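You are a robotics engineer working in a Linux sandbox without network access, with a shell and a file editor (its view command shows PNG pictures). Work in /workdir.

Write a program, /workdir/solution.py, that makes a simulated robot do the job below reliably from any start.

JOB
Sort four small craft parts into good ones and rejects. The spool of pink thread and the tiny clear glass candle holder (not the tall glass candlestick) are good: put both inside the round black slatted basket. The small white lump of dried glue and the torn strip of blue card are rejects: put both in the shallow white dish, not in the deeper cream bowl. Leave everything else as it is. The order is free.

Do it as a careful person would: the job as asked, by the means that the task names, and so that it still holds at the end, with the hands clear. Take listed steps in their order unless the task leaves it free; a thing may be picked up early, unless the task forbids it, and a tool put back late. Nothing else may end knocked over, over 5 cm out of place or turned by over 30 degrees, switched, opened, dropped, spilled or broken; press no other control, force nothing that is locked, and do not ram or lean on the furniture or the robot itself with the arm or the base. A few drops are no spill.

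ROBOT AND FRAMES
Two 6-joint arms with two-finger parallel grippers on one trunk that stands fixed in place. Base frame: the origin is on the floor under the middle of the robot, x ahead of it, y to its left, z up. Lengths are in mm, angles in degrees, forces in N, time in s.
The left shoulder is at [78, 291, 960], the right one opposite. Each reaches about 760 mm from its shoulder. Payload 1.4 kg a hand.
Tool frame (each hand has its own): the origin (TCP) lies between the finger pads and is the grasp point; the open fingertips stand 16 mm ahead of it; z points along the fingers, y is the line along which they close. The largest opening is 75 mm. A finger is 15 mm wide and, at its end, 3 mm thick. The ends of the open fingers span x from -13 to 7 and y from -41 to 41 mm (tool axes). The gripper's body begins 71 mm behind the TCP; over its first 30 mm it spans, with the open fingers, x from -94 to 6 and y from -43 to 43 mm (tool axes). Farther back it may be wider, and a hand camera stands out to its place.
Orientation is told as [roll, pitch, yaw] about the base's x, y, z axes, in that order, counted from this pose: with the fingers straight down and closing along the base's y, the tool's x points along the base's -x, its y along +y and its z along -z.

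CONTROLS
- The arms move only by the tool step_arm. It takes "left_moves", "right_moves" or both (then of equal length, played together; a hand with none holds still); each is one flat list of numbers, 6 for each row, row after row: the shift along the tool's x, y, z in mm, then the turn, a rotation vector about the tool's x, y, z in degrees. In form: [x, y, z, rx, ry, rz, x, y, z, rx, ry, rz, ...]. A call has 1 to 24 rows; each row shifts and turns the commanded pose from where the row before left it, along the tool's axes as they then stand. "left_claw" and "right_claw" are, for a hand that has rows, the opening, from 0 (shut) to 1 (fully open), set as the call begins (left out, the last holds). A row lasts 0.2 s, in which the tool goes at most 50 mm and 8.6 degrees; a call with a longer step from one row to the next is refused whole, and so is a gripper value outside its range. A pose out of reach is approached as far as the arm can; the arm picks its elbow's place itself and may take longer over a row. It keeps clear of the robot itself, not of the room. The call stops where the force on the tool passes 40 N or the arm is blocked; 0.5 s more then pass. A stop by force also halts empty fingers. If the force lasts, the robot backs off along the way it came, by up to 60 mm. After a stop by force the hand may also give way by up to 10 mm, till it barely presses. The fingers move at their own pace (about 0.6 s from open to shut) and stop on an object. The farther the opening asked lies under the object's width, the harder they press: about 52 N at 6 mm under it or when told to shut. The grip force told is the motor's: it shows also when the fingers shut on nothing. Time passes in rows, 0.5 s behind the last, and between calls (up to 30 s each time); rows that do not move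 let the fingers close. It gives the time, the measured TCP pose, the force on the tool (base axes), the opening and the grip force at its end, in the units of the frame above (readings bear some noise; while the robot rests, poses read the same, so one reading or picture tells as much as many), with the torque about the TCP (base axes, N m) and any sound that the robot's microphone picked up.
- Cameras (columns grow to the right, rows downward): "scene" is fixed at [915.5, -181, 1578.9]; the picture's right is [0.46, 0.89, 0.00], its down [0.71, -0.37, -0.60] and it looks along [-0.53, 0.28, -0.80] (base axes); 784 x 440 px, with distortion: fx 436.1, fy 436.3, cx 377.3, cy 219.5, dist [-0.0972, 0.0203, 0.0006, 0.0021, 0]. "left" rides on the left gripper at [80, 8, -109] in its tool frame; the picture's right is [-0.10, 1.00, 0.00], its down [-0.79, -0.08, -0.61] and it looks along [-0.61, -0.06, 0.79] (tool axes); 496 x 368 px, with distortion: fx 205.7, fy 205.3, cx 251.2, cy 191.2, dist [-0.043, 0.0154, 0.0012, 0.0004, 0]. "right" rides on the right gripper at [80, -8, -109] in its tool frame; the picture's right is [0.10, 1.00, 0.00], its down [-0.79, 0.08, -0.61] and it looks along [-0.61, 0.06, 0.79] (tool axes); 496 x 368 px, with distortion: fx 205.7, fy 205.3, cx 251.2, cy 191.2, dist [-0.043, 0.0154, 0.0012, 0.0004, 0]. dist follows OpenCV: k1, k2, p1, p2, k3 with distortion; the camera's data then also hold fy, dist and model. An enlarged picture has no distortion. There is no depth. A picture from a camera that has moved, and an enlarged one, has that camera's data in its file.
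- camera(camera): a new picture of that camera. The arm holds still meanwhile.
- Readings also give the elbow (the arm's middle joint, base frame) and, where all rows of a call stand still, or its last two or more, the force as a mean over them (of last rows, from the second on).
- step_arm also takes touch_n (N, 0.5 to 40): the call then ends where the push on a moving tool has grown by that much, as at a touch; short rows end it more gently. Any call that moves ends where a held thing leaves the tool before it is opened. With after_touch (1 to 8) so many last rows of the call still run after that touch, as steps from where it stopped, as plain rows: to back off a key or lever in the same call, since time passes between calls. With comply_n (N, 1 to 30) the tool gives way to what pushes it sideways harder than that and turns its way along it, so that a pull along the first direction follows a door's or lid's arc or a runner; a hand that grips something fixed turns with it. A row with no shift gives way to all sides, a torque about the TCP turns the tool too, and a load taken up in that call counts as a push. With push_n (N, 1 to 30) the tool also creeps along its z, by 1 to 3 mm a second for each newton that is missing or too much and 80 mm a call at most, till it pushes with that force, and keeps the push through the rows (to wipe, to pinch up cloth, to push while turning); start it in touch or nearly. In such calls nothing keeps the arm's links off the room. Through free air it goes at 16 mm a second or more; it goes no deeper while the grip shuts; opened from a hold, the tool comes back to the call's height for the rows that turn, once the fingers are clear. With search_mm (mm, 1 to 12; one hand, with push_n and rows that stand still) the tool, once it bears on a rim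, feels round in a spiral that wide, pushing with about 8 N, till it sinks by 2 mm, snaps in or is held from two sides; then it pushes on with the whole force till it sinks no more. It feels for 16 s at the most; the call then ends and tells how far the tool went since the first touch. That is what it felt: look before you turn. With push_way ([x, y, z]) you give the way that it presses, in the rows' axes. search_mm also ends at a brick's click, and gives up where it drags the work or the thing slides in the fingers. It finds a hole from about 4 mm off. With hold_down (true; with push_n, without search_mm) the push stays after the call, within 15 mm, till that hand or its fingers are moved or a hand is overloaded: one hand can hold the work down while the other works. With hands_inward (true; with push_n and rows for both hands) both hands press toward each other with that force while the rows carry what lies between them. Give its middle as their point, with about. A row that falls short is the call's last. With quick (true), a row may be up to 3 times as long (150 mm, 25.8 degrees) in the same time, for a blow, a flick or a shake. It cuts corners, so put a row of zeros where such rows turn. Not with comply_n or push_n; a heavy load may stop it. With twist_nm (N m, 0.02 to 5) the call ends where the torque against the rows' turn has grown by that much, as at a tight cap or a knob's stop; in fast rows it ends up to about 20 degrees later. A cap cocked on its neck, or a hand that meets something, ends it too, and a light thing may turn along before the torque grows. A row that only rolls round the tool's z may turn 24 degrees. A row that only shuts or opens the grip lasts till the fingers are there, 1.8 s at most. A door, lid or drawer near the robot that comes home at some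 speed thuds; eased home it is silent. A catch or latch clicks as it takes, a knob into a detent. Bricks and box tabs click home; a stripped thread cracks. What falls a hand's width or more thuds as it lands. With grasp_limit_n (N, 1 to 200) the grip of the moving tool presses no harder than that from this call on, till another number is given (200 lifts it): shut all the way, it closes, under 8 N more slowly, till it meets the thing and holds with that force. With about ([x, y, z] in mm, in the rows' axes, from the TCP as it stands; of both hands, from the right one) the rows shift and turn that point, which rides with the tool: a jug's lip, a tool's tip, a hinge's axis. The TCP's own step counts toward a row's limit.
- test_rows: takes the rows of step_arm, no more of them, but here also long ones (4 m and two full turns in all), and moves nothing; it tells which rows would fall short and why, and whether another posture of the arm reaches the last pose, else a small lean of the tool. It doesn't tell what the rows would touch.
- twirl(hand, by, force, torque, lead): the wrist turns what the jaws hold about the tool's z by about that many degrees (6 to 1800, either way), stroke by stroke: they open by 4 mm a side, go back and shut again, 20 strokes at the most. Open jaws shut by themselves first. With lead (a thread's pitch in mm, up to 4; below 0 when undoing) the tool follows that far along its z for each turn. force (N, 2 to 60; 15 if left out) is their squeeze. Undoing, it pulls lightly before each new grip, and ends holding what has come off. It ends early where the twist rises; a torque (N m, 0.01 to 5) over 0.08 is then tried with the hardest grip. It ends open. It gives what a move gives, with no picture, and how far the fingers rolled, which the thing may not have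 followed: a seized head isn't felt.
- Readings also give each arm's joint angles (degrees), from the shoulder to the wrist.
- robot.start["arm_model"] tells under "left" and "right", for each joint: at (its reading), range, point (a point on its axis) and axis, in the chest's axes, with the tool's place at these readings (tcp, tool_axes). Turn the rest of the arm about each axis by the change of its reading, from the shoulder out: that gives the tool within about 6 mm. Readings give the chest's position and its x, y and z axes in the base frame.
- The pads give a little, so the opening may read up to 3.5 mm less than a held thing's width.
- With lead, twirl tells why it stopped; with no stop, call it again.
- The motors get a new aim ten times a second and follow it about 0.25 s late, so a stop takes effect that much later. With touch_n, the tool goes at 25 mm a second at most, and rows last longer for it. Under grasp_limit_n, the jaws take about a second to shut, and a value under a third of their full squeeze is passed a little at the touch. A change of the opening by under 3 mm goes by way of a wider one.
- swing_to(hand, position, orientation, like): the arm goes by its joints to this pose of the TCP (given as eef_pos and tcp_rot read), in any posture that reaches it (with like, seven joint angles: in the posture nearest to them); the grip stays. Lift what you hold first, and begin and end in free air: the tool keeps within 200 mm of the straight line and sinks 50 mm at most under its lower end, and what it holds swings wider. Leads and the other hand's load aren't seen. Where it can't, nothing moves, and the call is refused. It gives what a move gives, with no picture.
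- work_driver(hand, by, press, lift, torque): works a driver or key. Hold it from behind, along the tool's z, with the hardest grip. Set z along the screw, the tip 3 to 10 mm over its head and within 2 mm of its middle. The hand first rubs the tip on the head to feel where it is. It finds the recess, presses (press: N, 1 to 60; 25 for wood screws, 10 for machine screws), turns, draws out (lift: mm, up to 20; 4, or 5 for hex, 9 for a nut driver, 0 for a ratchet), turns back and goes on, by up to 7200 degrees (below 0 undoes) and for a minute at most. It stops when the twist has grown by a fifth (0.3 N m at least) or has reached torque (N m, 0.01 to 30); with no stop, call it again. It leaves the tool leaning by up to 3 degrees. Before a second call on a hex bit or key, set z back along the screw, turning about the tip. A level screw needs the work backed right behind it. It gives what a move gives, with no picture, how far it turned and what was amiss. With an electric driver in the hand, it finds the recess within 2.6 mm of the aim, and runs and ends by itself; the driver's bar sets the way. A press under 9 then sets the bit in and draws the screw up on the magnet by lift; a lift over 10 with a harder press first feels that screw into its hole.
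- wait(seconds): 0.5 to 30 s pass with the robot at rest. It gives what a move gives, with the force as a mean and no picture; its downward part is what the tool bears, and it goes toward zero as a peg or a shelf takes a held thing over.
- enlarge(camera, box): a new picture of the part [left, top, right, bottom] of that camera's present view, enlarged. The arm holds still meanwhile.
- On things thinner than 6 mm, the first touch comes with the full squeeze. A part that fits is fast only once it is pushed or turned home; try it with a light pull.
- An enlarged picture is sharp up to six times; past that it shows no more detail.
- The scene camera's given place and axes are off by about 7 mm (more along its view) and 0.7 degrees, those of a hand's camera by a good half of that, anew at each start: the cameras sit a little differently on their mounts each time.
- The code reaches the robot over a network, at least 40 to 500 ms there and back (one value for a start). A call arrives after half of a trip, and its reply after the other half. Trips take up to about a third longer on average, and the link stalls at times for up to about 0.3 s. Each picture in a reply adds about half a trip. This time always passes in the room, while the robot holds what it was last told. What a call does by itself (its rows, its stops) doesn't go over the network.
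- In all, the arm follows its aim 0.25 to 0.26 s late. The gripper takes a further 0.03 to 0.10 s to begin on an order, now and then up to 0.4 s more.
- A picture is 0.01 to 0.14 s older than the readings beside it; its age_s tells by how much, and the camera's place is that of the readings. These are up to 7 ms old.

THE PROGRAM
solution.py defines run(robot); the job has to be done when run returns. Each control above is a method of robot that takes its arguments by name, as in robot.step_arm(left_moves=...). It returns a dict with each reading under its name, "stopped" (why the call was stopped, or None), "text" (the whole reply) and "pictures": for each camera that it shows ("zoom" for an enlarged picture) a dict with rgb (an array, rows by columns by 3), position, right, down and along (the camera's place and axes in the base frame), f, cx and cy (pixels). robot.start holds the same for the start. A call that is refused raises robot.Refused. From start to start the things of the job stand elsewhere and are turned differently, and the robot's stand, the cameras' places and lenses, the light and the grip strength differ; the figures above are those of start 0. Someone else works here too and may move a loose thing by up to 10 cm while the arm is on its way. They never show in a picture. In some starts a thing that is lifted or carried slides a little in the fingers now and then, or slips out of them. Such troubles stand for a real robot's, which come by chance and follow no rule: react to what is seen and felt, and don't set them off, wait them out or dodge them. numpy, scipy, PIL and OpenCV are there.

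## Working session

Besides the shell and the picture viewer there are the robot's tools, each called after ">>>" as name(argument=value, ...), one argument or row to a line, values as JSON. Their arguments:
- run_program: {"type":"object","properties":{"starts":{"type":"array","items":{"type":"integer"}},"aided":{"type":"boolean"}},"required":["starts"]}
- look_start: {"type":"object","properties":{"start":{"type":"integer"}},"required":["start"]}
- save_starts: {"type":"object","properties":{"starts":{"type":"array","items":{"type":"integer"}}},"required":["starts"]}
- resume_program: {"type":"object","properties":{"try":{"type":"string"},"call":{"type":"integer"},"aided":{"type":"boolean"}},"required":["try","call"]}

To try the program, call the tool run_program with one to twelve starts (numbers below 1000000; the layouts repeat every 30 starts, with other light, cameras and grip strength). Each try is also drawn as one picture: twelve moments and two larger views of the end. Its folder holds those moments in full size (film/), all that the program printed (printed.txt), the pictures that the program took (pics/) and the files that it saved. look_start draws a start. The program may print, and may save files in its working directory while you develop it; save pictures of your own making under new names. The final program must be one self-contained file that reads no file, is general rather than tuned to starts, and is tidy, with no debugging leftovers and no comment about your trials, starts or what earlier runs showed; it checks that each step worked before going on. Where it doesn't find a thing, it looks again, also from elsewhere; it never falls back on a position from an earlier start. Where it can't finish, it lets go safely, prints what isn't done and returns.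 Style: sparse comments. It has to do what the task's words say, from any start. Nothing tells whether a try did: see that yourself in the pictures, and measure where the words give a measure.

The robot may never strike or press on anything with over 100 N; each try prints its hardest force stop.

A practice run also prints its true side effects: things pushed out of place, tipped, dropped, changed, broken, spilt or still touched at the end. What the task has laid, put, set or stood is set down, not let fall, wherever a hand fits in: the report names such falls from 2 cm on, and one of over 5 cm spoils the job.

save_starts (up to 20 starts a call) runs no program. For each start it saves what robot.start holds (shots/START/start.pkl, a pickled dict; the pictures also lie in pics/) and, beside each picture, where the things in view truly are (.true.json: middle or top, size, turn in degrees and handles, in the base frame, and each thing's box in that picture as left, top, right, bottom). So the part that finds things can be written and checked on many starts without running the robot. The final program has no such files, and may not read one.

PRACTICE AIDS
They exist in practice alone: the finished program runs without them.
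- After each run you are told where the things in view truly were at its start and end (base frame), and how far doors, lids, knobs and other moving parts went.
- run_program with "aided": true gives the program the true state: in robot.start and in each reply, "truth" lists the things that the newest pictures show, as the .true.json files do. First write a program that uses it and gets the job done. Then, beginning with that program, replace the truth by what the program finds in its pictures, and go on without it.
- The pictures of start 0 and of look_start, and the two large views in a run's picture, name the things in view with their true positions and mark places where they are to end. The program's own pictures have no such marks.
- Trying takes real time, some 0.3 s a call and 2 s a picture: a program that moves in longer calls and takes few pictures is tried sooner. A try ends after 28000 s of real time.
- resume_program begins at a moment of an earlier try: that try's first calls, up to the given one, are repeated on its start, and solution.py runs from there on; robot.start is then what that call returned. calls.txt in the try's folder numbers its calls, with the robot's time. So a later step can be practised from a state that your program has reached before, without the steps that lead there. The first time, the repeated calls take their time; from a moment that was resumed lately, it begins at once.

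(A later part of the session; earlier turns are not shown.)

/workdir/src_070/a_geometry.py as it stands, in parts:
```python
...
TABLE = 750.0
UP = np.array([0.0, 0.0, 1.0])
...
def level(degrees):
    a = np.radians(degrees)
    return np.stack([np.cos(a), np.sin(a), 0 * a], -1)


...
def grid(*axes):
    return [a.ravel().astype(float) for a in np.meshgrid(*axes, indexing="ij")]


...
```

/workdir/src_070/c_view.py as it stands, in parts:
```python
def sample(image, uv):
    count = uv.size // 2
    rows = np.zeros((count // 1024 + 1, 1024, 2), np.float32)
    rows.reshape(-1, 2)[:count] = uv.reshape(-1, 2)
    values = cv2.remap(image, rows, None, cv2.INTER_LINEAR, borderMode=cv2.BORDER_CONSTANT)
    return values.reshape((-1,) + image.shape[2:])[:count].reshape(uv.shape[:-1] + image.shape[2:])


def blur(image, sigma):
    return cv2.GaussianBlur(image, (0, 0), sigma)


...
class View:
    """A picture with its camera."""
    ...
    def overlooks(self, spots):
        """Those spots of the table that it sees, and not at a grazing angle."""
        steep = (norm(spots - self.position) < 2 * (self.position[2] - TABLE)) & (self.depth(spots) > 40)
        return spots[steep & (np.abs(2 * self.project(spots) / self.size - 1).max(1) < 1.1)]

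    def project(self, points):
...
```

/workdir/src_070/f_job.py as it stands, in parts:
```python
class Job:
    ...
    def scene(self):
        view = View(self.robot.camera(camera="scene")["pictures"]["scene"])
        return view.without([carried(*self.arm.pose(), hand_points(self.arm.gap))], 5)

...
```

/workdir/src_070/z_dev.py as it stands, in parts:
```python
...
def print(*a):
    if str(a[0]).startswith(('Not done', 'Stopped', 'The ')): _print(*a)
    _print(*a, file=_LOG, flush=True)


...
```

```bash
cd /workdir && cat src/f_job.py
```

```text
class Job:
    def __init__(self, robot):
        self.robot, self.arm = robot, Arm(robot, "right")
        self.things, self.released, self.handled, self.sorted = {}, {}, set(), set()
        self.mounts, self.registered, self.mistaken = [], False, []
        self.failed = {kind: [] for kind in GOALS}
        self.held = self.load = self.source = None
        self.inward, self.edge = find_edge(View(robot.start["pictures"]["scene"]))
        out, left = grid(np.arange(0, 900, 4), np.arange(-150, 900, 4))
        spots = np.column_stack([out, left, 0 * out])
        spots = spots[(norm(spots) > 250) & (np.abs(bearing(spots) - 35) < 45)]
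        self.spots = spots + [*self.arm.base[:2], TABLE]

    def within(self, centre, radius):
        return self.spots[norm((self.spots - centre)[:, :2]) < radius]

    def margin(self, part):
        return part.at @ self.inward - self.edge

    def obstacles(self, but=None):
        return [thing for thing in self.things.values() if thing is not but]

    def outline(self):
        """Points of the hand and its load, in the tool's frame."""
        return np.vstack([hand_points(self.arm.gap)] + ([] if self.load is None else [self.load]))

    def covering(self, p, R):
        """The convex bodies of the hand and its load at that pose."""
        gap = self.arm.gap
        bodies = [finger_points(gap, -1), finger_points(gap, 1), body_points(gap)]
        return [carried(p, R, body) for body in bodies + ([] if self.load is None else [self.load])]

    def scene(self):
        view = View(self.robot.camera(camera="scene")["pictures"]["scene"])
        return view.without([carried(*self.arm.pose(), hand_points(self.arm.gap))], 5)

    def enlarge(self, camera, view, points):
        uv = view.project(points)
        half = min(np.max(np.ptp(uv, axis=0) / view.size), 1) * view.size / 2
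        middle = np.clip((uv.min(0) + uv.max(0)) / 2, half, view.size - half)
        box = [int(v) for v in (*(middle - half), *(middle + half))]
        return view.enlarged(self.robot.enlarge(camera=camera, box=box)["pictures"]["zoom"])

    def look(self):
        """A picture of the hand camera, placed on the map by the containers; this also places the arm."""
        arm = self.arm
        p, R = arm.reading()
        view = View(self.robot.camera(camera="right")["pictures"]["right"])
        if arm.gap > FULL_GAP - 1:
            mount, match = fit_mount(view, p, R)
            if match > 0.7:
                self.mounts.append(mount)
        if self.mounts:
            view.position += R @ np.median(self.mounts, axis=0)
        view = view.without(self.covering(p, R), 3).moved(p, arm.twist, arm.shift)
        containers = [self.things[kind] for kind in WALLS if kind in self.things]
        turning, shifting, sliding = (1.5, [3.5] * 3, 1.5) if self.registered else (3, [14, 14, 6], 4)
        pivot = arm.pose()[0]
        twist, shift, slides, match = fit_containers(view, pivot, containers, [turning] * 3 + shifting + [sliding] * 4)
        matched = [container.kind for container, share in zip(containers, match) if share > 0.75]
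        if matched:
            arm.twist, arm.shift = rotvec(turn(twist) @ turn(arm.twist)), arm.shift + shift
            view = view.moved(pivot, twist, shift)
            for container, slide in zip(containers, slides):
                container.at += slide
            self.registered |= len(matched) == len(WALLS)
        self.follow(view, [kind for kind in WALLS if kind not in matched])
        return view, matched

    def follow(self, view, kinds=WALLS, slack=15):
        """Finds containers that are unknown or have been moved by more than the slack; true if there were any."""
        changed = False
        for kind in kinds:
            old = self.things.get(kind)
            spots = self.within(old.at, 130) if old else self.within(self.arm.base, REACH[kind])
            found = find_container(view, kind, spots)
            if found and not (old and norm(found.at - old.at) < slack):
                self.things[kind], changed = found, True
                for part in self.sorted & set(self.things):
                    if GOALS[part] == kind:
                        self.things[part].at += found.at - old.at
        return changed

    def masked(self, view, kind):
        """The view without what could be taken for that part."""
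        hidden = {"basket", GOALS[kind]} | self.sorted
        return view.without([thing.points() for name, thing in self.things.items() if name in hidden], 3)

    def sight(self, view, kind, spots):
        found = find_parts(self.masked(view, kind), kind, spots, kind in self.handled)
        return [part for part in found if part.score > LEAST_SCORE[kind]]

    def note(self, parts):
        for part in parts:
            if part.kind not in self.things or part.score > self.things[part.kind].score:
                self.things[part.kind] = part

    def survey(self, kinds):
        """Looks for the parts all over the table, in enlarged pictures of the scene camera."""
        whole = self.scene()
        self.follow(whole)
        area = [*self.arm.base[:2], TABLE] + np.vstack([r * level(np.arange(5, 70, 5)) for r in (330, 720)])
        low, high = (np.clip(f(whole.project(area), axis=0), 0, whole.size) for f in (np.min, np.max))
        tile = whole.size / 3.2
        counts = np.ceil((high - low - 25) / (tile - 25)).astype(int)
        for corner in zip(*grid(*(np.linspace(a, max(b, 0), n) for a, b, n in zip(low, high - tile, counts)))):
            box = [int(v) for v in (*corner, *np.minimum(corner + tile, whole.size))]
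            view = whole.enlarged(self.robot.enlarge(camera="scene", box=box)["pictures"]["zoom"])
            for kind in kinds:
                self.note(part for part in self.sight(view, kind, self.within(self.arm.base, REACH["part"]))
                          if not any(wrong.kind == kind and norm(wrong.at - part.at) < 20 for wrong in self.mistaken))

    def travel(self, p, R):
        pace = 35 if self.load is None else 20
        return self.arm.play(route(self.arm, (p, R), self.outline(), self.obstacles(), pace))

    def look_over(self, target):
        heading = bearing(target - self.arm.base)
        self.travel(*self.arm.above(target - 100 * level(heading), attitude(heading, 20), 170))
        view, _ = self.look()
        for kind in set(GOALS) - set(self.things) - self.sorted:
            self.note(self.sight(view, kind, self.within(self.arm.base, REACH["part"])))
        return view

    def search(self, kind):
        """Looks for a thing from the scene camera and then from all over the table."""
        if kind not in self.things:
            self.survey([kind] if kind in GOALS else [])
        for radius, heading in STATIONS:
            if kind not in self.things:
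                self.look_over([*self.arm.base[:2], TABLE] + radius * level(heading))
        return kind in self.things

    def spot(self, kind):
        """Places the part anew by the hand camera; false if it is nowhere near."""
        view, _ = self.look()
        old = self.things.pop(kind)
        close = self.enlarge("right", view, old.points(revolve([(55, 0), (45, 40)])))
        part = match_part(close if kind == "spool" else self.masked(close, kind), old, kind in self.handled)
        if part.score > SHADED_SCORE[kind] and norm(part.at - old.at) < 25:
            self.note([part])
        else:
            self.mistaken.append(old)
        if part.score < LEAST_SCORE[kind] or kind not in self.things:
            self.note(self.sight(view, kind, self.within(old.at, 140)))
        if kind in self.things:
            part, dish = self.things[kind], self.things["dish"]
            part.at[2] = dish.surface(part.at) if dish.holds(part) else TABLE
        return kind in self.things

    def approach(self, kind):
        """Comes down over the part in two steps, looking for it at each; gives the pose to grip it in, or None."""
        arm, last, low = self.arm, None, False
        for _ in range(8):
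            part = self.things[kind]
            plan = plan_grasp(arm, part, self.obstacles(part), self.things[GOALS[kind]], self.failed[kind], last)
            if plan is None:
                return None
            p, R, gap = plan
            if last is None or not alike(last, (p, R)):
                self.travel(*arm.above(p, R, HIGH_LOOK))
                low = False
            elif low:
                return p, R
            else:
                arm.grip(gap)
                arm.steer(*arm.above(p, R, LOW_LOOK))
                low = True
            last = p, R
            if not self.spot(kind):
                return None

    def holding(self):
        if self.held is None:
            return False
        by_flap = self.held == "card" and not self.arm.dropped  # a flap is too thin to show in the opening
        return (by_flap or WIDTH[self.held][0] < self.arm.gap) and self.arm.gap < WIDTH[self.held][1]

    def let_go(self, gap, height):
        """Opens the fingers and draws them off upward."""
        arm = self.arm
        self.held = self.load = None
        arm.grip(gap, 3)
        arm.move(*arm.above(*arm.pose(), height), pace=10)
        arm.grip(FULL_GAP, 3)

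    def straddle(self, kind, p, R):
        """Sets the fingertips on the table around a low part, moved along the line of sight if its height was off."""
        arm = self.arm
        line = self.things[kind].at - (p + LOW_LOOK * UP + R @ CAMERA)
        slide = line * np.clip(arm.land(), -7, 7) / line[2]
        if norm(slide[:2]) > 3.5:
            self.things[kind].at += slide
            arm.move(*arm.above(*arm.pose(), 15), pace=8)
            arm.descend(p + slide, R, (8, 1))
            arm.land()
        if arm.squeeze(WIDTH[kind][1] + 2, WIDTH[kind][1] + 3.5, 14):
            arm.land()

    def pinch(self):
        """Closes the fingers lightly on the card, and harder only while their drag on the table holds them back."""
        for force in SQUEEZE["card"] * np.array([1, 2, 3]):
            self.arm.grip(CARD_SLOPE - 1.5, 4, grasp_limit_n=float(force))
            if self.arm.gap < CARD_FOOT[1]:
                break

    def feel_card(self):
        """Finds a hold on the folded card: not its slopes but its feet or, if it lies on its side, the upper flap."""
        arm, clear, ground = self.arm, WIDTH["card"][1] + 2, self.arm.pose()[0][2]
        self.pinch()
        for _ in range(2):
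            if CARD_SLOPE < arm.gap < CARD_FOOT[0]:
                arm.grip(clear, 4)
                arm.land()
                self.pinch()
        if not CARD_SLOPE < arm.gap < CARD_FOOT[1]:
            for gap, height in ((clear, 3), (4, 8)):  # any lower, a fingertip can wedge in the fold
                arm.grip(gap, 5)
                arm.ease(ground + height)

    def lift(self, part):
        """Takes up the gripped part, first drawing it out from under the rim of a container."""
        arm = self.arm
        p, R = arm.pose()
        self.load = (part.points() - p) @ R
        for container in (self.things[kind] for kind in WALLS):
            under = WALLS[container.kind][1][0] + 3 - norm((part.points() - container.at)[:, :2]).min()
            if under > 0 and not container.holds(part):
                p, R = arm.commanded()
                arm.move(p + (under + 20) * level(bearing(part.at - container.at)), R, pace=3)
        p, R = self.source = arm.pose()
        drift = 45 * self.inward  # what slips near the edge is to land on the table
        passed = np.vstack([carried(p + share * (drift + 50 * UP), R, self.outline()) for share in (0.2, 0.5, 1)])
        if self.margin(part) > 55 or clearance(passed, self.obstacles()) < 12:
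            drift = -R[:, 2] * [30, 30, 0]
        arm.move(*arm.above(p + drift, R, 50), pace=4)
        arm.rest()

    def reach_in(self, p, R):
        """Brings the shut fingers down to the pose; false if they are held up."""
        self.travel(*self.arm.above(p, R, HIGH_LOOK))
        self.look()
        self.arm.grip(0, 4)
        return self.arm.descend(p, R, (LOW_LOOK, 18, 1))

    def shove(self, kind):
        """Slides a part that the fingers can't get around into the open."""
        arm = self.arm
        self.look_over(self.things[kind].at)
        part = self.things[kind] if self.spot(kind) else None
        if plan := part and plan_shove(arm, part, self.obstacles(part), self.things[GOALS[kind]]):
            if self.reach_in(*plan[:2]):
                self.handled.add(kind)
                arm.land()
                p, R = arm.commanded()
                arm.move(p + plan[2], R, pace=4)
            self.let_go(0, 60)

    def sweep(self, plan):
        """Carries out a stroke, if there is one, keeping the fingertips at their height on the way."""
        if plan:
            p, R, shift = plan
            if self.reach_in(p, R):
                self.arm.move(p + 4 * UP, R, pace=4)
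                for share in np.arange(1, 9) / 8:
                    self.arm.steer(p + share * shift, R, pace=4)
            self.let_go(0, 60)

    def pick(self, kind):
        arm = self.arm
        pose = self.approach(kind)
        if pose and kind == "card" and self.margin(card := self.things[kind]) < 30:
            self.sweep(plan_fetch(arm, card, self.inward, self.obstacles(card)))
            card.at += 25 * self.inward
            pose = self.approach(kind)
        if pose and arm.descend(*pose, (18, 1)):
            self.handled.add(kind)
            self.released.pop(kind, None)
            if kind in LOW_PARTS:
                self.straddle(kind, *pose)
            if kind == "card":
                self.feel_card()
            arm.squeeze(0, WIDTH[kind][1], SQUEEZE[kind])
            self.held, arm.dropped = kind, False
            if self.holding():
                self.lift(self.things.pop(kind))
            if self.holding():
                return True
        self.failed[kind].append(arm.pose()[1])
        self.let_go(OPENING[kind], 60)
        if pose is None and kind in self.things:
            self.shove(kind)
        return False

    def lower(self, p, R, lift, slack):
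        """Lowers the load to the pose; false if something is in the way or a container has been moved."""
        to_rim, inside = (lift - 15, lift - 35), [height for height in (48, 25, 12, 0) if height < lift - 40]
        return all(self.arm.descend(p + 1.5 * UP, R, heights, slack) and not self.follow(self.scene())
                   for heights in (to_rim, inside))

    def settle(self, goal):
        """Takes up what is left of the drop into the basket, till the load or the fingers rest lightly on it."""
        arm = self.arm
        drop = carried(*arm.pose(), self.load)[:, 2].min() - goal.surface(goal.at)
        room = clearance(carried(*arm.pose(), hand_points(arm.gap)), self.obstacles(goal))
        if goal.kind == "basket" and (depth := min(drop, room, 18)) > 4:
            p, R = arm.commanded()
            arm.move(p - depth * UP, R, pace=3)

    def hover(self, kind, gap, blocked):
        """Carries the load over its goal and looks at that; gives the pose to let go in and the height over it."""
        arm, goal = self.arm, self.things[GOALS[kind]]

        def plan(earlier=None):
            return plan_release(arm, self.load, self.source[1], gap, goal, self.obstacles(), blocked, earlier)

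        first = plan()
        if first is None:
            return None
        p, R, parameters = first
        lift = max(TABLE + WALLS[goal.kind][1][1] + 40 - carried(p, R, self.load)[:, 2].min(), 50)
        if self.travel(*arm.above(p, R, lift)):
            if goal.kind not in self.look()[1]:
                self.follow(self.scene())
            if self.things[goal.kind] is goal and (final := plan(parameters)):
                return *final[:2], lift

    def place(self, kind):
        """Sets the held part down in its goal, or else back where it came from."""
        arm = self.arm
        gap, blocked = arm.gap + 10, []
        for slack in (9, 13, 16, 19, 19, 19):
            goal, pose = self.things[GOALS[kind]], self.hover(kind, gap, blocked)
            arm.rest()
            if pose and self.holding():
                if self.lower(*pose, slack):
                    if self.holding():
                        p, R = arm.pose()
                        self.released[kind] = Thing(kind, carried(p, R, self.load).mean(0), bearing(R[:, 1]) - 90)
                        self.settle(goal)
                    return self.let_go(gap, pose[2] + 15)
                if self.things[goal.kind] is goal:
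                    blocked.append(carried(*pose[:2], self.load).mean(0))
                arm.move(*arm.above(*arm.pose(), 40), pace=10)
            if not self.holding():
                break
        self.put_back()

    def put_back(self):
        if self.load is not None and self.holding():
            self.travel(*self.arm.above(*self.source, 60))
            self.arm.descend(*self.source, (35, 18, 1))
        self.let_go(self.arm.gap + 12, 60)

    def withdraw(self):
        if norm((self.arm.pose()[0] - self.arm.base)[:2]) > 250:
            self.travel(*self.arm.tucked())
        self.arm.park()

    def shows_in_goal(self, camera, view, kind):
        goal = self.things[GOALS[kind]]
        if kind == "card":
            view = view.without([self.things["basket"].points()], 3)
        close = self.enlarge(camera, view, goal.points(revolve([(100, 24)]) if kind == "card" else None))
        if part := find_inside(close, kind, goal):
            self.things[kind] = part
        return part is not None

    def inspect(self, kinds):
        """Those of the parts that are seen in their goals once the arm is out of the way."""
        self.withdraw()
        whole = self.scene()
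        self.follow(whole, slack=0)
        return {kind for kind in sorted(kinds) if self.shows_in_goal("scene", whole, kind)}

    def peer(self, kind):
        """Looks into the goal from close by; true if the part is there."""
        return self.shows_in_goal("right", self.look_over(self.things[GOALS[kind]].at), kind)

    def arrived(self, kind):
        """Whether the part is seen in its goal; a card with one end on the rim is swept in on the way."""
        for sweeps_left in (2, 1, 0):
            self.things.pop(kind, None)
            if not (self.inspect([kind]) or kind in self.released and self.peer(kind)):
                return False
            part = self.things[kind]
            if part.over_rim is None or not sweeps_left:
                return True
            self.sweep(plan_sweep(self.arm, self.things["dish"], part.over_rim, self.obstacles(part)))

    def account_for(self, kind):
        """Whether a part that is nowhere on the table has got into its goal. Only the card always shows there."""
        if kind not in self.released or kind == "card":
            return kind in self.handled and self.peer(kind)
        print(f"The {kind} was let go in the {GOALS[kind]}, but could not be made out there.")
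        self.things[kind] = self.released[kind]
        return True

    def sort(self, kind):
        """Brings one part to its goal; true once it is there."""
        for _ in range(3):
            if not self.search(kind):
                return self.account_for(kind)
            if self.pick(kind):
                self.place(kind)
            if self.arrived(kind):
                return True
        return False

    def review(self):
        """Takes back as sorted whatever has got out of its goal again."""
        doubtful = self.sorted - self.inspect(self.sorted)
        if doubtful:
            earlier = {kind: self.things.pop(kind) for kind in doubtful}
            self.survey(doubtful)
            self.sorted -= doubtful & set(self.things)
            self.things = earlier | self.things

    def work(self):
        self.survey(GOALS)
        Arm(self.robot, "left").park()
        if not all(self.search(kind) for kind in WALLS):
            return
        middle = np.mean([self.things[kind].at for kind in WALLS], axis=0)
        self.look_over(middle - 60 * level(bearing(middle - self.arm.base)))
        for _ in range(4):
            for kind in GOALS:
                if kind not in self.sorted and self.sort(kind):
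                    self.sorted.add(kind)
            self.review()
            if len(self.sorted) == len(GOALS):
                break


def run(robot):
    job = Job(robot)
    try:
        job.work()
    except robot.Refused as refusal:
        print(f"Stopped by a refused call: {refusal}")
        job.put_back()
    job.withdraw()
    for kind, goal in GOALS.items():
        if kind not in job.sorted:
            print(f"Not done: the {kind} is not in the {goal}.")
```

```bash
cd /workdir && cat src/z_dev.py && cat t_cast.py lib.py bb.sh t_end.py tiles.py && ls
```

```text
import pickle, traceback, time as _time
np.set_printoptions(precision=1, suppress=True, linewidth=220, legacy='1.25')
NAMES = dict(spool='thread spool', glass='small glass candle holder', glue='dried glue wad', card='torn card scrap', dish='trinket dish', basket='round slatted basket')
TRUTH, VIEWS, JOB = {}, [], []
_print = print


def print(*a):
    if str(a[0]).startswith(('Not done', 'Stopped', 'The ')): _print(*a)
    _print(*a, file=_LOG, flush=True)


class Spy:
    def __init__(s, robot):
        s.r, s.start, s.Refused, s.n = robot, robot.start, robot.Refused, 0
        s.take(robot.start)

    def take(s, reply):
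        for t in reply.get('truth', []):
            old = TRUTH.get(t['name'])
            held = JOB and JOB[0].load is not None and t['name'] == NAMES.get(JOB[0].kind)
            if old and 'centre' in t and norm(np.array(t['centre']) - old['centre']) > 4 and not held:
                print('  MOVED', t['name'], old['centre'], t['centre'], 'call', s.n)
            elif old and t['name'] in (NAMES['dish'], NAMES['basket'], 'ring light') and (t['centre'] != old['centre'] or t['tilt'] > 1):
                print('  NUDGE', t['name'], np.array(t['centre']) - old['centre'], 'yaw', t['yaw'] - old['yaw'], 'tilt', t['tilt'], 'call', s.n)
            TRUTH[t['name']] = t
        if reply.get('stopped'):
            print('  STOP call', s.n, reply['stopped'])
        if 'out of reach' in reply.get('text', ''):
            print('  SHORT call', s.n, [l for l in reply['text'].splitlines() if 'out of reach' in l][0][60:300], reply.get('right_joint angles'))
        return reply

    def __getattr__(s, name):
        def call(**kw):
            s.n += 1
            return s.take(getattr(s.r, name)(**kw))
        return call


def offset():
    job = JOB[0]
    d = [(job.things[k].at - TRUTH[NAMES[k]]['centre']) * [1, 1, 0] for k in WALLS if k in job.things and NAMES[k] in TRUTH]
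    return np.zeros(3) if not d else min(d, key=norm) if norm(d[0] - d[-1]) > 12 else np.mean(d, 0)


def show(part):
    if part is None: return 'none'
    t = TRUTH.get(NAMES[part.kind]); s = '%s %.2f at %s yaw %d%s' % (part.kind, part.score, part.at[:2].round(), part.yaw, ' lying' * part.lying)
    if t:
        s += ' err %s' % (part.at - t['centre'] - offset())[:2]
        if part.kind in ('card', 'glue'): s += ' eyaw %d' % wrap(part.yaw - t['yaw'] - 110 * (part.kind == 'glue'), 180)
    return s


def state(tag):
    job = JOB[0]; a = job.arm; q, Q = a.pose(); st = a.state; t = TRUTH.get(NAMES.get(job.kind))
    tips = carried(q, Q, np.vstack([finger_points(a.gap, 1), finger_points(a.gap, -1)]))[:, 2].min() - TABLE
    print('  %-7s #%d' % (tag, job.robot.n), 'tips %.1f' % tips, 'cmd', a.commanded()[0] - q, 'F', np.array(st['right_wrist_force']), 'gap', a.gap, st['right_grip_force'],
          *(('obj(tool)', (t['centre'] + offset() - q) @ Q, 'z', t['centre'][2], 'tilt', t['tilt']) if t else ()))


def keep(tag, view, kind):
    job = JOB[0]
    if any(v['view']['rgb'] is view.rgb for v in VIEWS[-3:]): return
    d = dict(view.__dict__); d['clear'] = np.uint8(d['clear'])
    VIEWS.append(dict(view=d, tag=tag, truth=copy.deepcopy(TRUTH), offset=offset(), args=(kind,), kind=job.kind, held=job.load is not None, sorted=set(job.sorted),
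                      things={k: (t.at.copy(), t.yaw, t.lying, t.score) for k, t in job.things.items()}, call=job.robot.n, pose=job.arm.pose(), gap=job.arm.gap))


def hook(owner, name, before=None, after=None):
    get, put = (owner.get, owner.__setitem__) if isinstance(owner, dict) else (lambda n: getattr(owner, n), lambda n, v: setattr(owner, n, v))
    f = get(name)
    def g(*a, **k):
        if before: before(*a, **k)
        r = f(*a, **k)
        if after: after(r, *a, **k)
        return r
    put(name, g)


def _pick(job, kind):
    job.kind = kind; print('PICK', kind, job.arm.state['time'], show(job.things[kind]))
def _plan(r, arm, part, *a):
    if r is None: print('! no grasp plan', show(part))
    else:
        q = arm.joints(*r[:2])[0]; print('  plan tilt %d yaw %d roll %d gap %d r %d' % (q[3], q[4], q[5], r[2], norm((part.at - arm.base)[:2])), 'skew %d' % wrap(bearing(r[1][:, 1]) - 90 - part.yaw, 180))
def _spot(r, job, kind):
    print('  spot' if r else '! lost', show(job.things.get(kind)), '(close %s)' % LAST[0])
LAST = ['']
def _match(r, view, guess, *a):
    if view.f[0] > 300 and view.position[2] < 1200: LAST[0] = '%.2f' % r.score; keep('close', view, guess.kind)
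def _look(r, job):
    keep('hand', r[0], None); print('  look #%d' % job.robot.n, r[1], 'twist', job.arm.twist, 'shift', job.arm.shift - offset(), 'mounts', len(job.mounts))
def _sight(r, job, view, kind, spots):
    keep('sight', view, kind)
    for p in r: print('  sight', show(p))
def _inside(r, view, kind, c):
    keep('inside', view, kind); print('  inside' if r else '! not inside', kind, show(r))
def _follow(r, job, view, *a, **k):
    if r and not k and job.robot.n > 1: print('! follow #%d' % job.robot.n, 'scene' if view.position[2] > 1200 else 'hand', [show(job.things[k]) for k in WALLS if k in job.things])

G = globals()
hook(Job, 'pick', _pick, lambda r, *a: state('picked' if r else '! failed'))
hook(G, 'plan_grasp', None, _plan)
hook(G, 'plan_release', None, lambda r, arm, held, up, gap, goal, *a: print('  fall %d' % (carried(r[0], r[1], held)[:, 2].mean() - goal.surface(goal.at) - (held @ up[2]).mean() + (held @ up[2]).min()), r[2]) if r else print('! no release plan'))
hook(G, 'match_part', None, _match)
hook(G, 'find_inside', None, _inside)
hook(G, 'overhang', None, lambda r, *a: print('! share %.2f' % r[0]) if r[0] > 0.01 else None)
hook(Arm, 'ease', None, lambda r, a, top, *w: w or state('! flap'))
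hook(Job, 'spot', None, _spot)
hook(Job, 'look', None, _look)
hook(Job, 'sight', None, _sight)
hook(Job, 'follow', None, _follow)
hook(Job, 'survey', lambda job, kinds: print('SURVEY', list(kinds)))
hook(Job, 'look_over', lambda job, t: print('OVER', t))
hook(Job, 'peer', None, lambda r, job, kind: print('! peer', kind, r))
hook(Job, 'settle', None, lambda r, job, goal: state('settled'))
hook(Job, 'shove', None, lambda r, job, *a: state('! shoved'))
hook(G, 'plan_shove', None, lambda r, arm, part, *a: print('! shove plan', r and (r[2], r[0] + 16 * r[1][:, 2] - part.at, arm.joints(*r[:2])[0][3:])))
hook(Job, 'sweep', lambda job, k: (setattr(job, 'kind', 'card'), print('! sweep', k is not None)), lambda r, job, *a: state('! swept'))
hook(G, 'plan_sweep', None, lambda r, arm, *a: print('  sweep plan', r and (r[2], arm.joints(*r[:2])[0][3:])))
hook(Arm, 'steer', None, lambda r, a, p, R, **k: k.get('pace') == 4 and state('stroke'))
hook(G, 'plan_fetch', None, lambda r, arm, card, *a: print('! fetch margin %d' % JOB[0].margin(card), r and (r[2], arm.joints(*r[:2])[0][3:])))
hook(Job, 'lift', lambda job, part: print('  margin %d' % job.margin(part)))
hook(Job, 'put_back', lambda job: state('! putback'))
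hook(Job, 'lower', None, lambda r, *a: state('lowered' if r else '! notlowered'))
hook(Arm, 'grip', None, lambda r, a, gap, *x, **k: gap < 9.5 and state('shut'))
hook(Arm, 'squeeze', None, lambda r, a, *g: r and state('! eased'))
hook(Arm, 'land', None, lambda r, a: (setattr(a, 'n0', getattr(a, 'n0', 0) + 1), state('landed')))
hook(Arm, 'steer', None, lambda r, a, p, R, **k: JOB[0].load is not None and print('    steer #%d' % a.robot.n, 'miss', a.pose()[0] - p, 'z %.0f' % (p[2] - TABLE), 'cmd', a.commanded()[0] - a.pose()[0], 'F', np.array(a.state['right_wrist_force']), 'room %.1f' % clearance(carried(*a.pose(), hand_points(a.gap)), [JOB[0].things[GOALS[JOB[0].kind]]])))
hook(Arm, 'descend', None, lambda r, a, p, R, h, *x: r or state('! heldup %s' % (h,)))
hook(Job, '__init__', None, lambda r, job, robot: (JOB.append(job), setattr(job, 'kind', None)))
_run = run


def run(robot):
    global _LOG
    _LOG = open('dev.txt', 'w')
    try:
        _run(Spy(robot))
    except Exception:
        traceback.print_exc(file=__import__('sys').stdout); print(traceback.format_exc())
    pickle.dump(VIEWS, open('views.pkl', 'wb'))
    print('end cpu %d' % _time.process_time())
from lib import *
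np.set_printoptions(precision=2)
def cast(v):
    o,l=grid(np.arange(300,560,8),np.arange(-450,60,8))
    spots=v.overlooks(o[:,None]*level(45)+l[:,None]*level(135)+TABLE*UP)
    uv=v.project(spots);uv=uv[sample(v.clear,uv)>0.99]
    if len(uv)<60: return None
    c=np.log(sample(blur(v.rgb.astype(np.float32),1),uv)+8)
    return np.median(c[:,0]-c[:,1]),np.median(c[:,2]-c[:,1]),np.median(c[:,1])
out={}
for r in allruns():
    if r[:3]<'030': continue
    s=int(r.split('start')[1])
    if s in out: continue
    try: V=views(r)
    except Exception: continue
    h=[cast(v['view']) for v in V if v['tag']=='hand'];h=np.array([x for x in h if x])
    if len(h)>2: out[s]=(r,np.median(h,0),h[0],h.std(0),np.abs(h-np.median(h,0)).max(0))
pickle.dump(out,open('cast.pkl','wb'))
A=np.array([v[1] for v in out.values()]);print(len(A));print(np.percentile(A,[0,2,10,25,50,75,90,98,100],axis=0).T)
print('first-median',np.percentile([v[2]-v[1] for v in out.values()],[0,5,50,95,100],axis=0).T)
print('std',np.percentile([v[3] for v in out.values()],[50,95,100],axis=0).T)
for s,v in sorted(out.items(),key=lambda kv:-np.hypot(kv[1][1][0]-.24,kv[1][1][1]+.15))[:14]: print(v[0],v[1])
import glob,pickle,sys,time
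exec(''.join(open(f).read() for f in sorted(glob.glob('/workdir/src/*.py')) if 'z_dev' not in f))
np.set_printoptions(precision=1, suppress=True, linewidth=220, legacy='1.25')
NAMES = dict(spool='thread spool', glass='small glass candle holder', glue='dried glue wad', card='torn card scrap', dish='trinket dish', basket='round slatted basket')
def views(r):
    V=pickle.load(open(f'/workdir/runs/{r}/views.pkl','rb'))
    for v in V:
        w=View.__new__(View); w.__dict__.update(v['view']); w.clear=np.float32(w.clear); v['view']=w
    return V
import os
def allruns(*pre): return [r for r in sorted(os.listdir('/workdir/runs')) if os.path.exists(f'/workdir/runs/{r}/views.pkl') and r[:3] not in('010','014','015') and (not pre or r[:3] in pre)]
python3 brief.py "$@" | sed -e 's/ over\( over\)*/ over*/g' -e 's/! not inside card none/!ni/g' -e 's/\( nudge#[0-9]*\)\( nudge#[0-9]*\)*/\1/g' -e 's/ tips [^!]* tilt [0-9]*//g' -e 's/ (array([^)]*), array([^)]*), array([^)]*))//' | cut -c1-700
import glob,sys,cv2,numpy as np
T=[]
for r in sorted(glob.glob(f'runs/{sys.argv[1]}_start*')):
    z=sorted(glob.glob(r+'/pics/*zoom*.png'))[-2:]
    ims=[cv2.imread(f) for f in z]
    ims=[cv2.resize(i,(214,int(214*i.shape[0]/i.shape[1])),interpolation=cv2.INTER_AREA) for i in ims]
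    ims=[np.pad(i,((0,200),(0,0),(0,0)))[:190] for i in ims]
    im=np.uint8(255*(np.hstack(ims)/255.)**0.7); cv2.putText(im,r[-4:],(3,14),0,0.5,(0,255,255),1); T.append(im)
while len(T)%3: T.append(0*T[0])
cv2.imwrite('o.png',np.vstack([np.hstack(T[i:i+3]) for i in range(0,len(T),3)])); print(len(T))
import sys,cv2,glob,numpy as np
r=sys.argv[1];ims=[]
for n in sys.argv[2:]:
    f=glob.glob(f'/workdir/runs/{r}/pics/{int(n):03d}_*.png')[0];im=cv2.imread(f);s=min(400/im.shape[1],290/im.shape[0]);im=cv2.resize(im,None,fx=s,fy=s,interpolation=cv2.INTER_AREA)
    im=np.pad(im,((0,290-im.shape[0]),(0,400-im.shape[1]),(0,0)));cv2.putText(im,n,(5,18),0,0.6,(0,255,255),1);ims.append(im)
while len(ims)%4: ims.append(0*ims[0])
cv2.imwrite('/workdir/o.png',np.vstack([np.hstack(ims[i:i+4]) for i in range(0,len(ims),4)]))
P.pkl
__pycache__
a1.py
bb.sh
brief.py
build.py
c_glass_down.png
c_glass_hover.png
c_glass_zoom.png
c_glue_down.png
c_glue_hover.png
c_glue_zoom.png
calib.py
cast.pkl
common.py
crops.py
dev.py
downpics.py
e.py
ed.py
edge.pkl
endpics.py
exp_card.py
exp_wad.py
fing.py
fitwad.py
lay.py
lay2.py
lib.py
mont.py
o.png
o1.png
o2.png
o_glass.png
o_glue.png
pics
plan_new.txt
plan_old.txt
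post.pkl
prof.py
r_card.py
r_drop.py
r_drop2.py
r_glue.py
r_last.py
r_probe.py
r_rim.py
r_spool.py
r_tip.py
reg.pkl
runs
shots
show.py
slip.pkl
solution.py
solution_024.bak
solution_030.bak
solution_036.bak
solution_046.bak
solution_050.bak
solution_058.bak
solution_070.bak
src
src_050
src_058
src_066
src_067
src_070
start0
summ.py
t.py
t2.py
t_bare.py
t_card.py
t_cast.py
t_cont.py
t_cover.py
t_cover2.py
t_edge.py
t_edge2.py
t_end.py
t_find.py
t_fit.py
t_flip.py
t_glob.py
t_gluestat.py
t_hem.py
t_in.py
t_in2.py
t_in3.py
t_lean.py
t_miss.py
t_near.py
t_near2.py
t_ni.py
t_over.py
t_part.py
t_plan.py
t_plan2.py
t_post.py
t_post2.py
t_reg.py
t_reg0.py
t_settle.py
t_shape.py
t_slip.py
tiles.py
v
v1.py
v2.py
v3.py
v4.py
v5.py
v6.py
v7.py
v8.py
w_card.png
w_glass.png
w_glue.png
w_spool.png
x_slip.py
```

```bash
cd /workdir && ls shots | wc -l && ls shots/5020 shots/600 2>/dev/null; ls runs | tail -15; ls runs/071_start5029 runs/071_start5029/pics | head -30; cat build.py; cat ed.py
```

```text
100
shots/5020:
pics
start.pkl

shots/600:
pics
start.pkl
069_start512
069_start525
069_start526
070_start5020
070_start5021
070_start5022
070_start5023
070_start5024
070_start5025
070_start5026
070_start5027
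070_start5028
070_start5029
071_start5020
071_start5029
runs/071_start5029:
calls.txt
dev.txt
film
film.png
pics
printed.txt
solution.py
views.pkl

runs/071_start5029/pics:
000_left.json
000_left.png
000_right.json
000_right.png
000_scene.json
000_scene.png
001_scene.json
001_scene.png
002_zoom.json
002_zoom.png
003_zoom.json
003_zoom.png
004_zoom.json
004_zoom.png
006_zoom.json
006_zoom.png
012_right.json
012_right.png
014_right.json
import sys,glob
files=sorted(glob.glob('/workdir/src/*.py'))
if 'final' in sys.argv: files=[f for f in files if 'z_dev' not in f]
s=''.join(open(f).read() for f in files)
s+=''.join(open(f).read() for f in sys.argv[1:] if f.endswith('.py'))
open('/workdir/solution.py','w').write(s);compile(s,'s','exec');print(len(s.splitlines()),'lines')
def sub(f,a,b,n=1):
    f='/workdir/src/'+f+'.py'
    s=open(f).read(); assert s.count(a)>=1,(f,a); open(f,'w').write(s.replace(a,b) if n==0 else s.replace(a,b,n))
```

```bash
cd /workdir && python3 - <<'E'
import cv2,glob,numpy as np
ims=[]
for r in ('071_start5029','071_start5020','070_start5024'):
    f=sorted(glob.glob(f'runs/{r}/pics/*scene.png'))[0]; g=sorted(glob.glob(f'runs/{r}/pics/*right.png'))[1]
    a=cv2.imread(f);b=cv2.imread(g);b=cv2.resize(b,(int(496*440/368),440))
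    ims.append(np.hstack([a,b]))
cv2.imwrite('o.png',np.vstack(ims))
E
```

```text
(no output)
```

View /workdir/o.png

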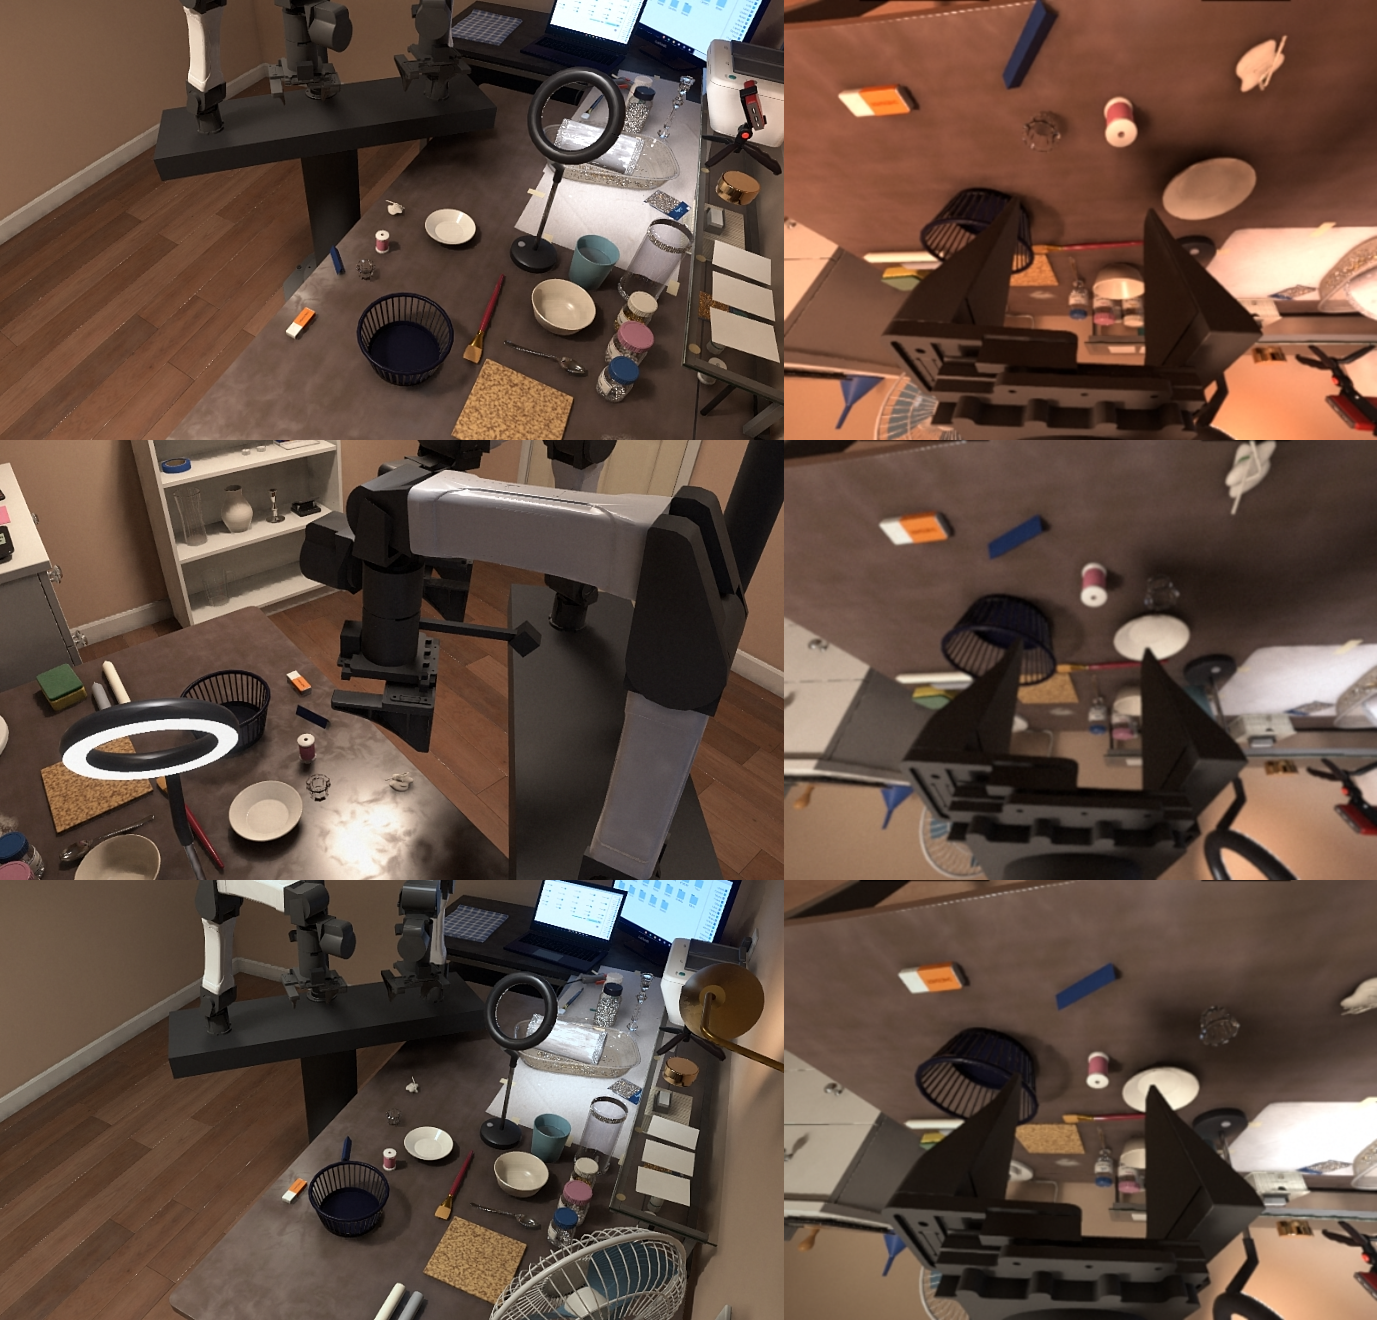

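```bash
cd /workdir && cat runs/071_start5029/pics/000_scene.json; cat > t_cast2.py <<'E'
from lib import *
import json
np.set_printoptions(precision=2)
def load(f):
    d=json.load(open(f[:-4]+'.json')); d['rgb']=cv2.imread(f)[...,::-1].copy(); return View(d)
def cast(v):
    o,l=grid(np.arange(300,560,8),np.arange(-450,60,8))
    spots=v.overlooks(o[:,None]*level(45)+l[:,None]*level(135)+TABLE*UP)
    uv=v.project(spots);uv=uv[sample(v.clear,uv)>0.99]
    if len(uv)<60: return np.full(4,np.nan)
    c=np.log(sample(blur(v.rgb.astype(np.float32),1),uv)+8)
    return np.array([np.median(c[:,0]-c[:,1]),np.median(c[:,2]-c[:,1]),np.median(c[:,1]),len(uv)])
if __name__=='__main__':
    out={}
    for d in sorted(glob.glob('runs/*_start*'))+sorted(glob.glob('shots/*')):
        s=int(d.split('start')[1]) if 'runs' in d else int(d.split('/')[1])
        if s in out: continue
        f=glob.glob(d+'/pics/000_scene.png')
        if not f: continue
        try: out[s]=(cast(load(f[0])),cast(load(d+'/pics/000_right.png')),d)
        except Exception as e: print(d,e)
    pickle.dump(out,open('cast2.pkl','wb'))
    for k in (0,1):
        A=np.array([v[k] for v in out.values()]);print(len(A),np.isnan(A[:,0]).sum());print(np.nanpercentile(A,[0,2,10,25,50,75,90,98,100],axis=0).T)
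        m=np.nanmedian(A,0)
        for s,v in sorted(out.items(),key=lambda kv:-np.nan_to_num(np.hypot(*(kv[1][k]-m)[:2])))[:10]: print(s,v[0],v[1])
E
python3 t_cast2.py
```

```text
{"position": [1123.2, -147.8, 1451.2], "right": [0.2645, 0.9644, 0.0], "down": [0.6618, -0.1815, -0.7274], "along": [-0.7015, 0.1924, -0.6862], "f": 458.3, "cx": 377.3, "cy": 219.5, "fy": 458.4, "dist": [-0.0972, 0.0203, 0.0006, 0.0021, 0], "model": "radial", "age_s": 0.032}288 0
[[   0.1     0.12    0.18    0.22    0.24    0.26    0.27    0.29    0.42]
 [  -0.22   -0.18   -0.16   -0.15   -0.14   -0.12   -0.11   -0.08   -0.06]
 [   3.9     4.04    4.11    4.16    4.22    4.29    4.36    4.68    4.87]
 [1098.   1485.2  1964.1  2112.   2112.   2112.   2112.   2112.   2112.  ]]
436 [   0.42   -0.22    4.31 2091.  ] [   0.26   -0.14    4.25 1878.  ]
421 [   0.1    -0.07    4.56 1251.  ] [   0.29   -0.18    4.21 1564.  ]
604 [   0.1    -0.09    4.45 1656.  ] [   0.28   -0.16    4.11 1861.  ]
4029 [   0.11   -0.09    4.3  2112.  ] [   0.27   -0.16    4.32 1917.  ]
5014 [   0.11   -0.09    4.42 1945.  ] [   0.27   -0.18    3.87 1885.  ]
616 [   0.12   -0.08    4.71 1551.  ] [   0.26   -0.16    4.19 1874.  ]
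406 [   0.11   -0.09    4.85 1608.  ] [   0.23   -0.15    4.15 1876.  ]
129 [   0.12   -0.08    4.36 2112.  ] [   0.24   -0.14    4.14 1919.  ]
409 [   0.12   -0.1     4.41 2112.  ] [   0.27   -0.18    4.23 2112.  ]
375 [   0.13   -0.09    4.47 1832.  ] [   0.26   -0.12    4.07 1856.  ]
288 0
[[   0.13    0.2     0.23    0.24    0.26    0.27    0.29    0.31    0.49]
 [  -0.29   -0.2    -0.18   -0.17   -0.16   -0.15   -0.13   -0.12   -0.08]
 [   3.87    3.99    4.08    4.17    4.23    4.29    4.37    4.47    4.59]
 [ 291.    314.36  450.   1585.75 1876.   2112.   2112.   2112.   2112.  ]]
5029 [   0.25   -0.15    4.24 2112.  ] [   0.49   -0.29    4.26 2112.  ]
107 [   0.17   -0.1     4.53 1896.  ] [   0.13   -0.08    4.14 1869.  ]
3021 [   0.26   -0.15    4.11 2112.  ] [   0.15   -0.1     4.52 2112.  ]
1001 [   0.27   -0.18    4.53 1314.  ] [   0.16   -0.1     4.31 1879.  ]
125 [   0.29   -0.15    4.08 2112.  ] [   0.36   -0.18    4.19 1901.  ]
324 [   0.25   -0.16    4.23 2112.  ] [  0.34  -0.21   4.25 535.  ]
1004 [   0.22   -0.14    4.37 2085.  ] [   0.18   -0.12    4.28 2112.  ]
1016 [   0.23   -0.09    4.29 2112.  ] [  0.32  -0.22   4.26 437.  ]
2021 [   0.25   -0.12    4.11 2112.  ] [   0.33   -0.17    4.36 1865.  ]
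430 [   0.26   -0.14    4.27 2112.  ] [   0.19   -0.13    4.27 2112.  ]
```

```bash
cd /workdir && python3 - <<'E'
import cv2,glob,numpy as np,pickle
out=pickle.load(open('cast2.pkl','rb'))
ims=[]
for s in (436,421,604,4029,5014,616,406,129,409):
    a=cv2.resize(cv2.imread(out[s][2]+'/pics/000_scene.png'),(470,264),interpolation=cv2.INTER_AREA);cv2.putText(a,str(s),(5,18),0,0.6,(0,255,255),1);ims.append(a)
for s in (107,3021,1001):
    a=cv2.resize(cv2.imread(out[s][2]+'/pics/000_right.png'),(470,264),interpolation=cv2.INTER_AREA);cv2.putText(a,str(s),(5,18),0,0.6,(0,255,255),1);ims.append(a)
cv2.imwrite('o.png',np.vstack([np.hstack(ims[i:i+3]) for i in range(0,12,3)]))
E
```

```text
(no output)
```

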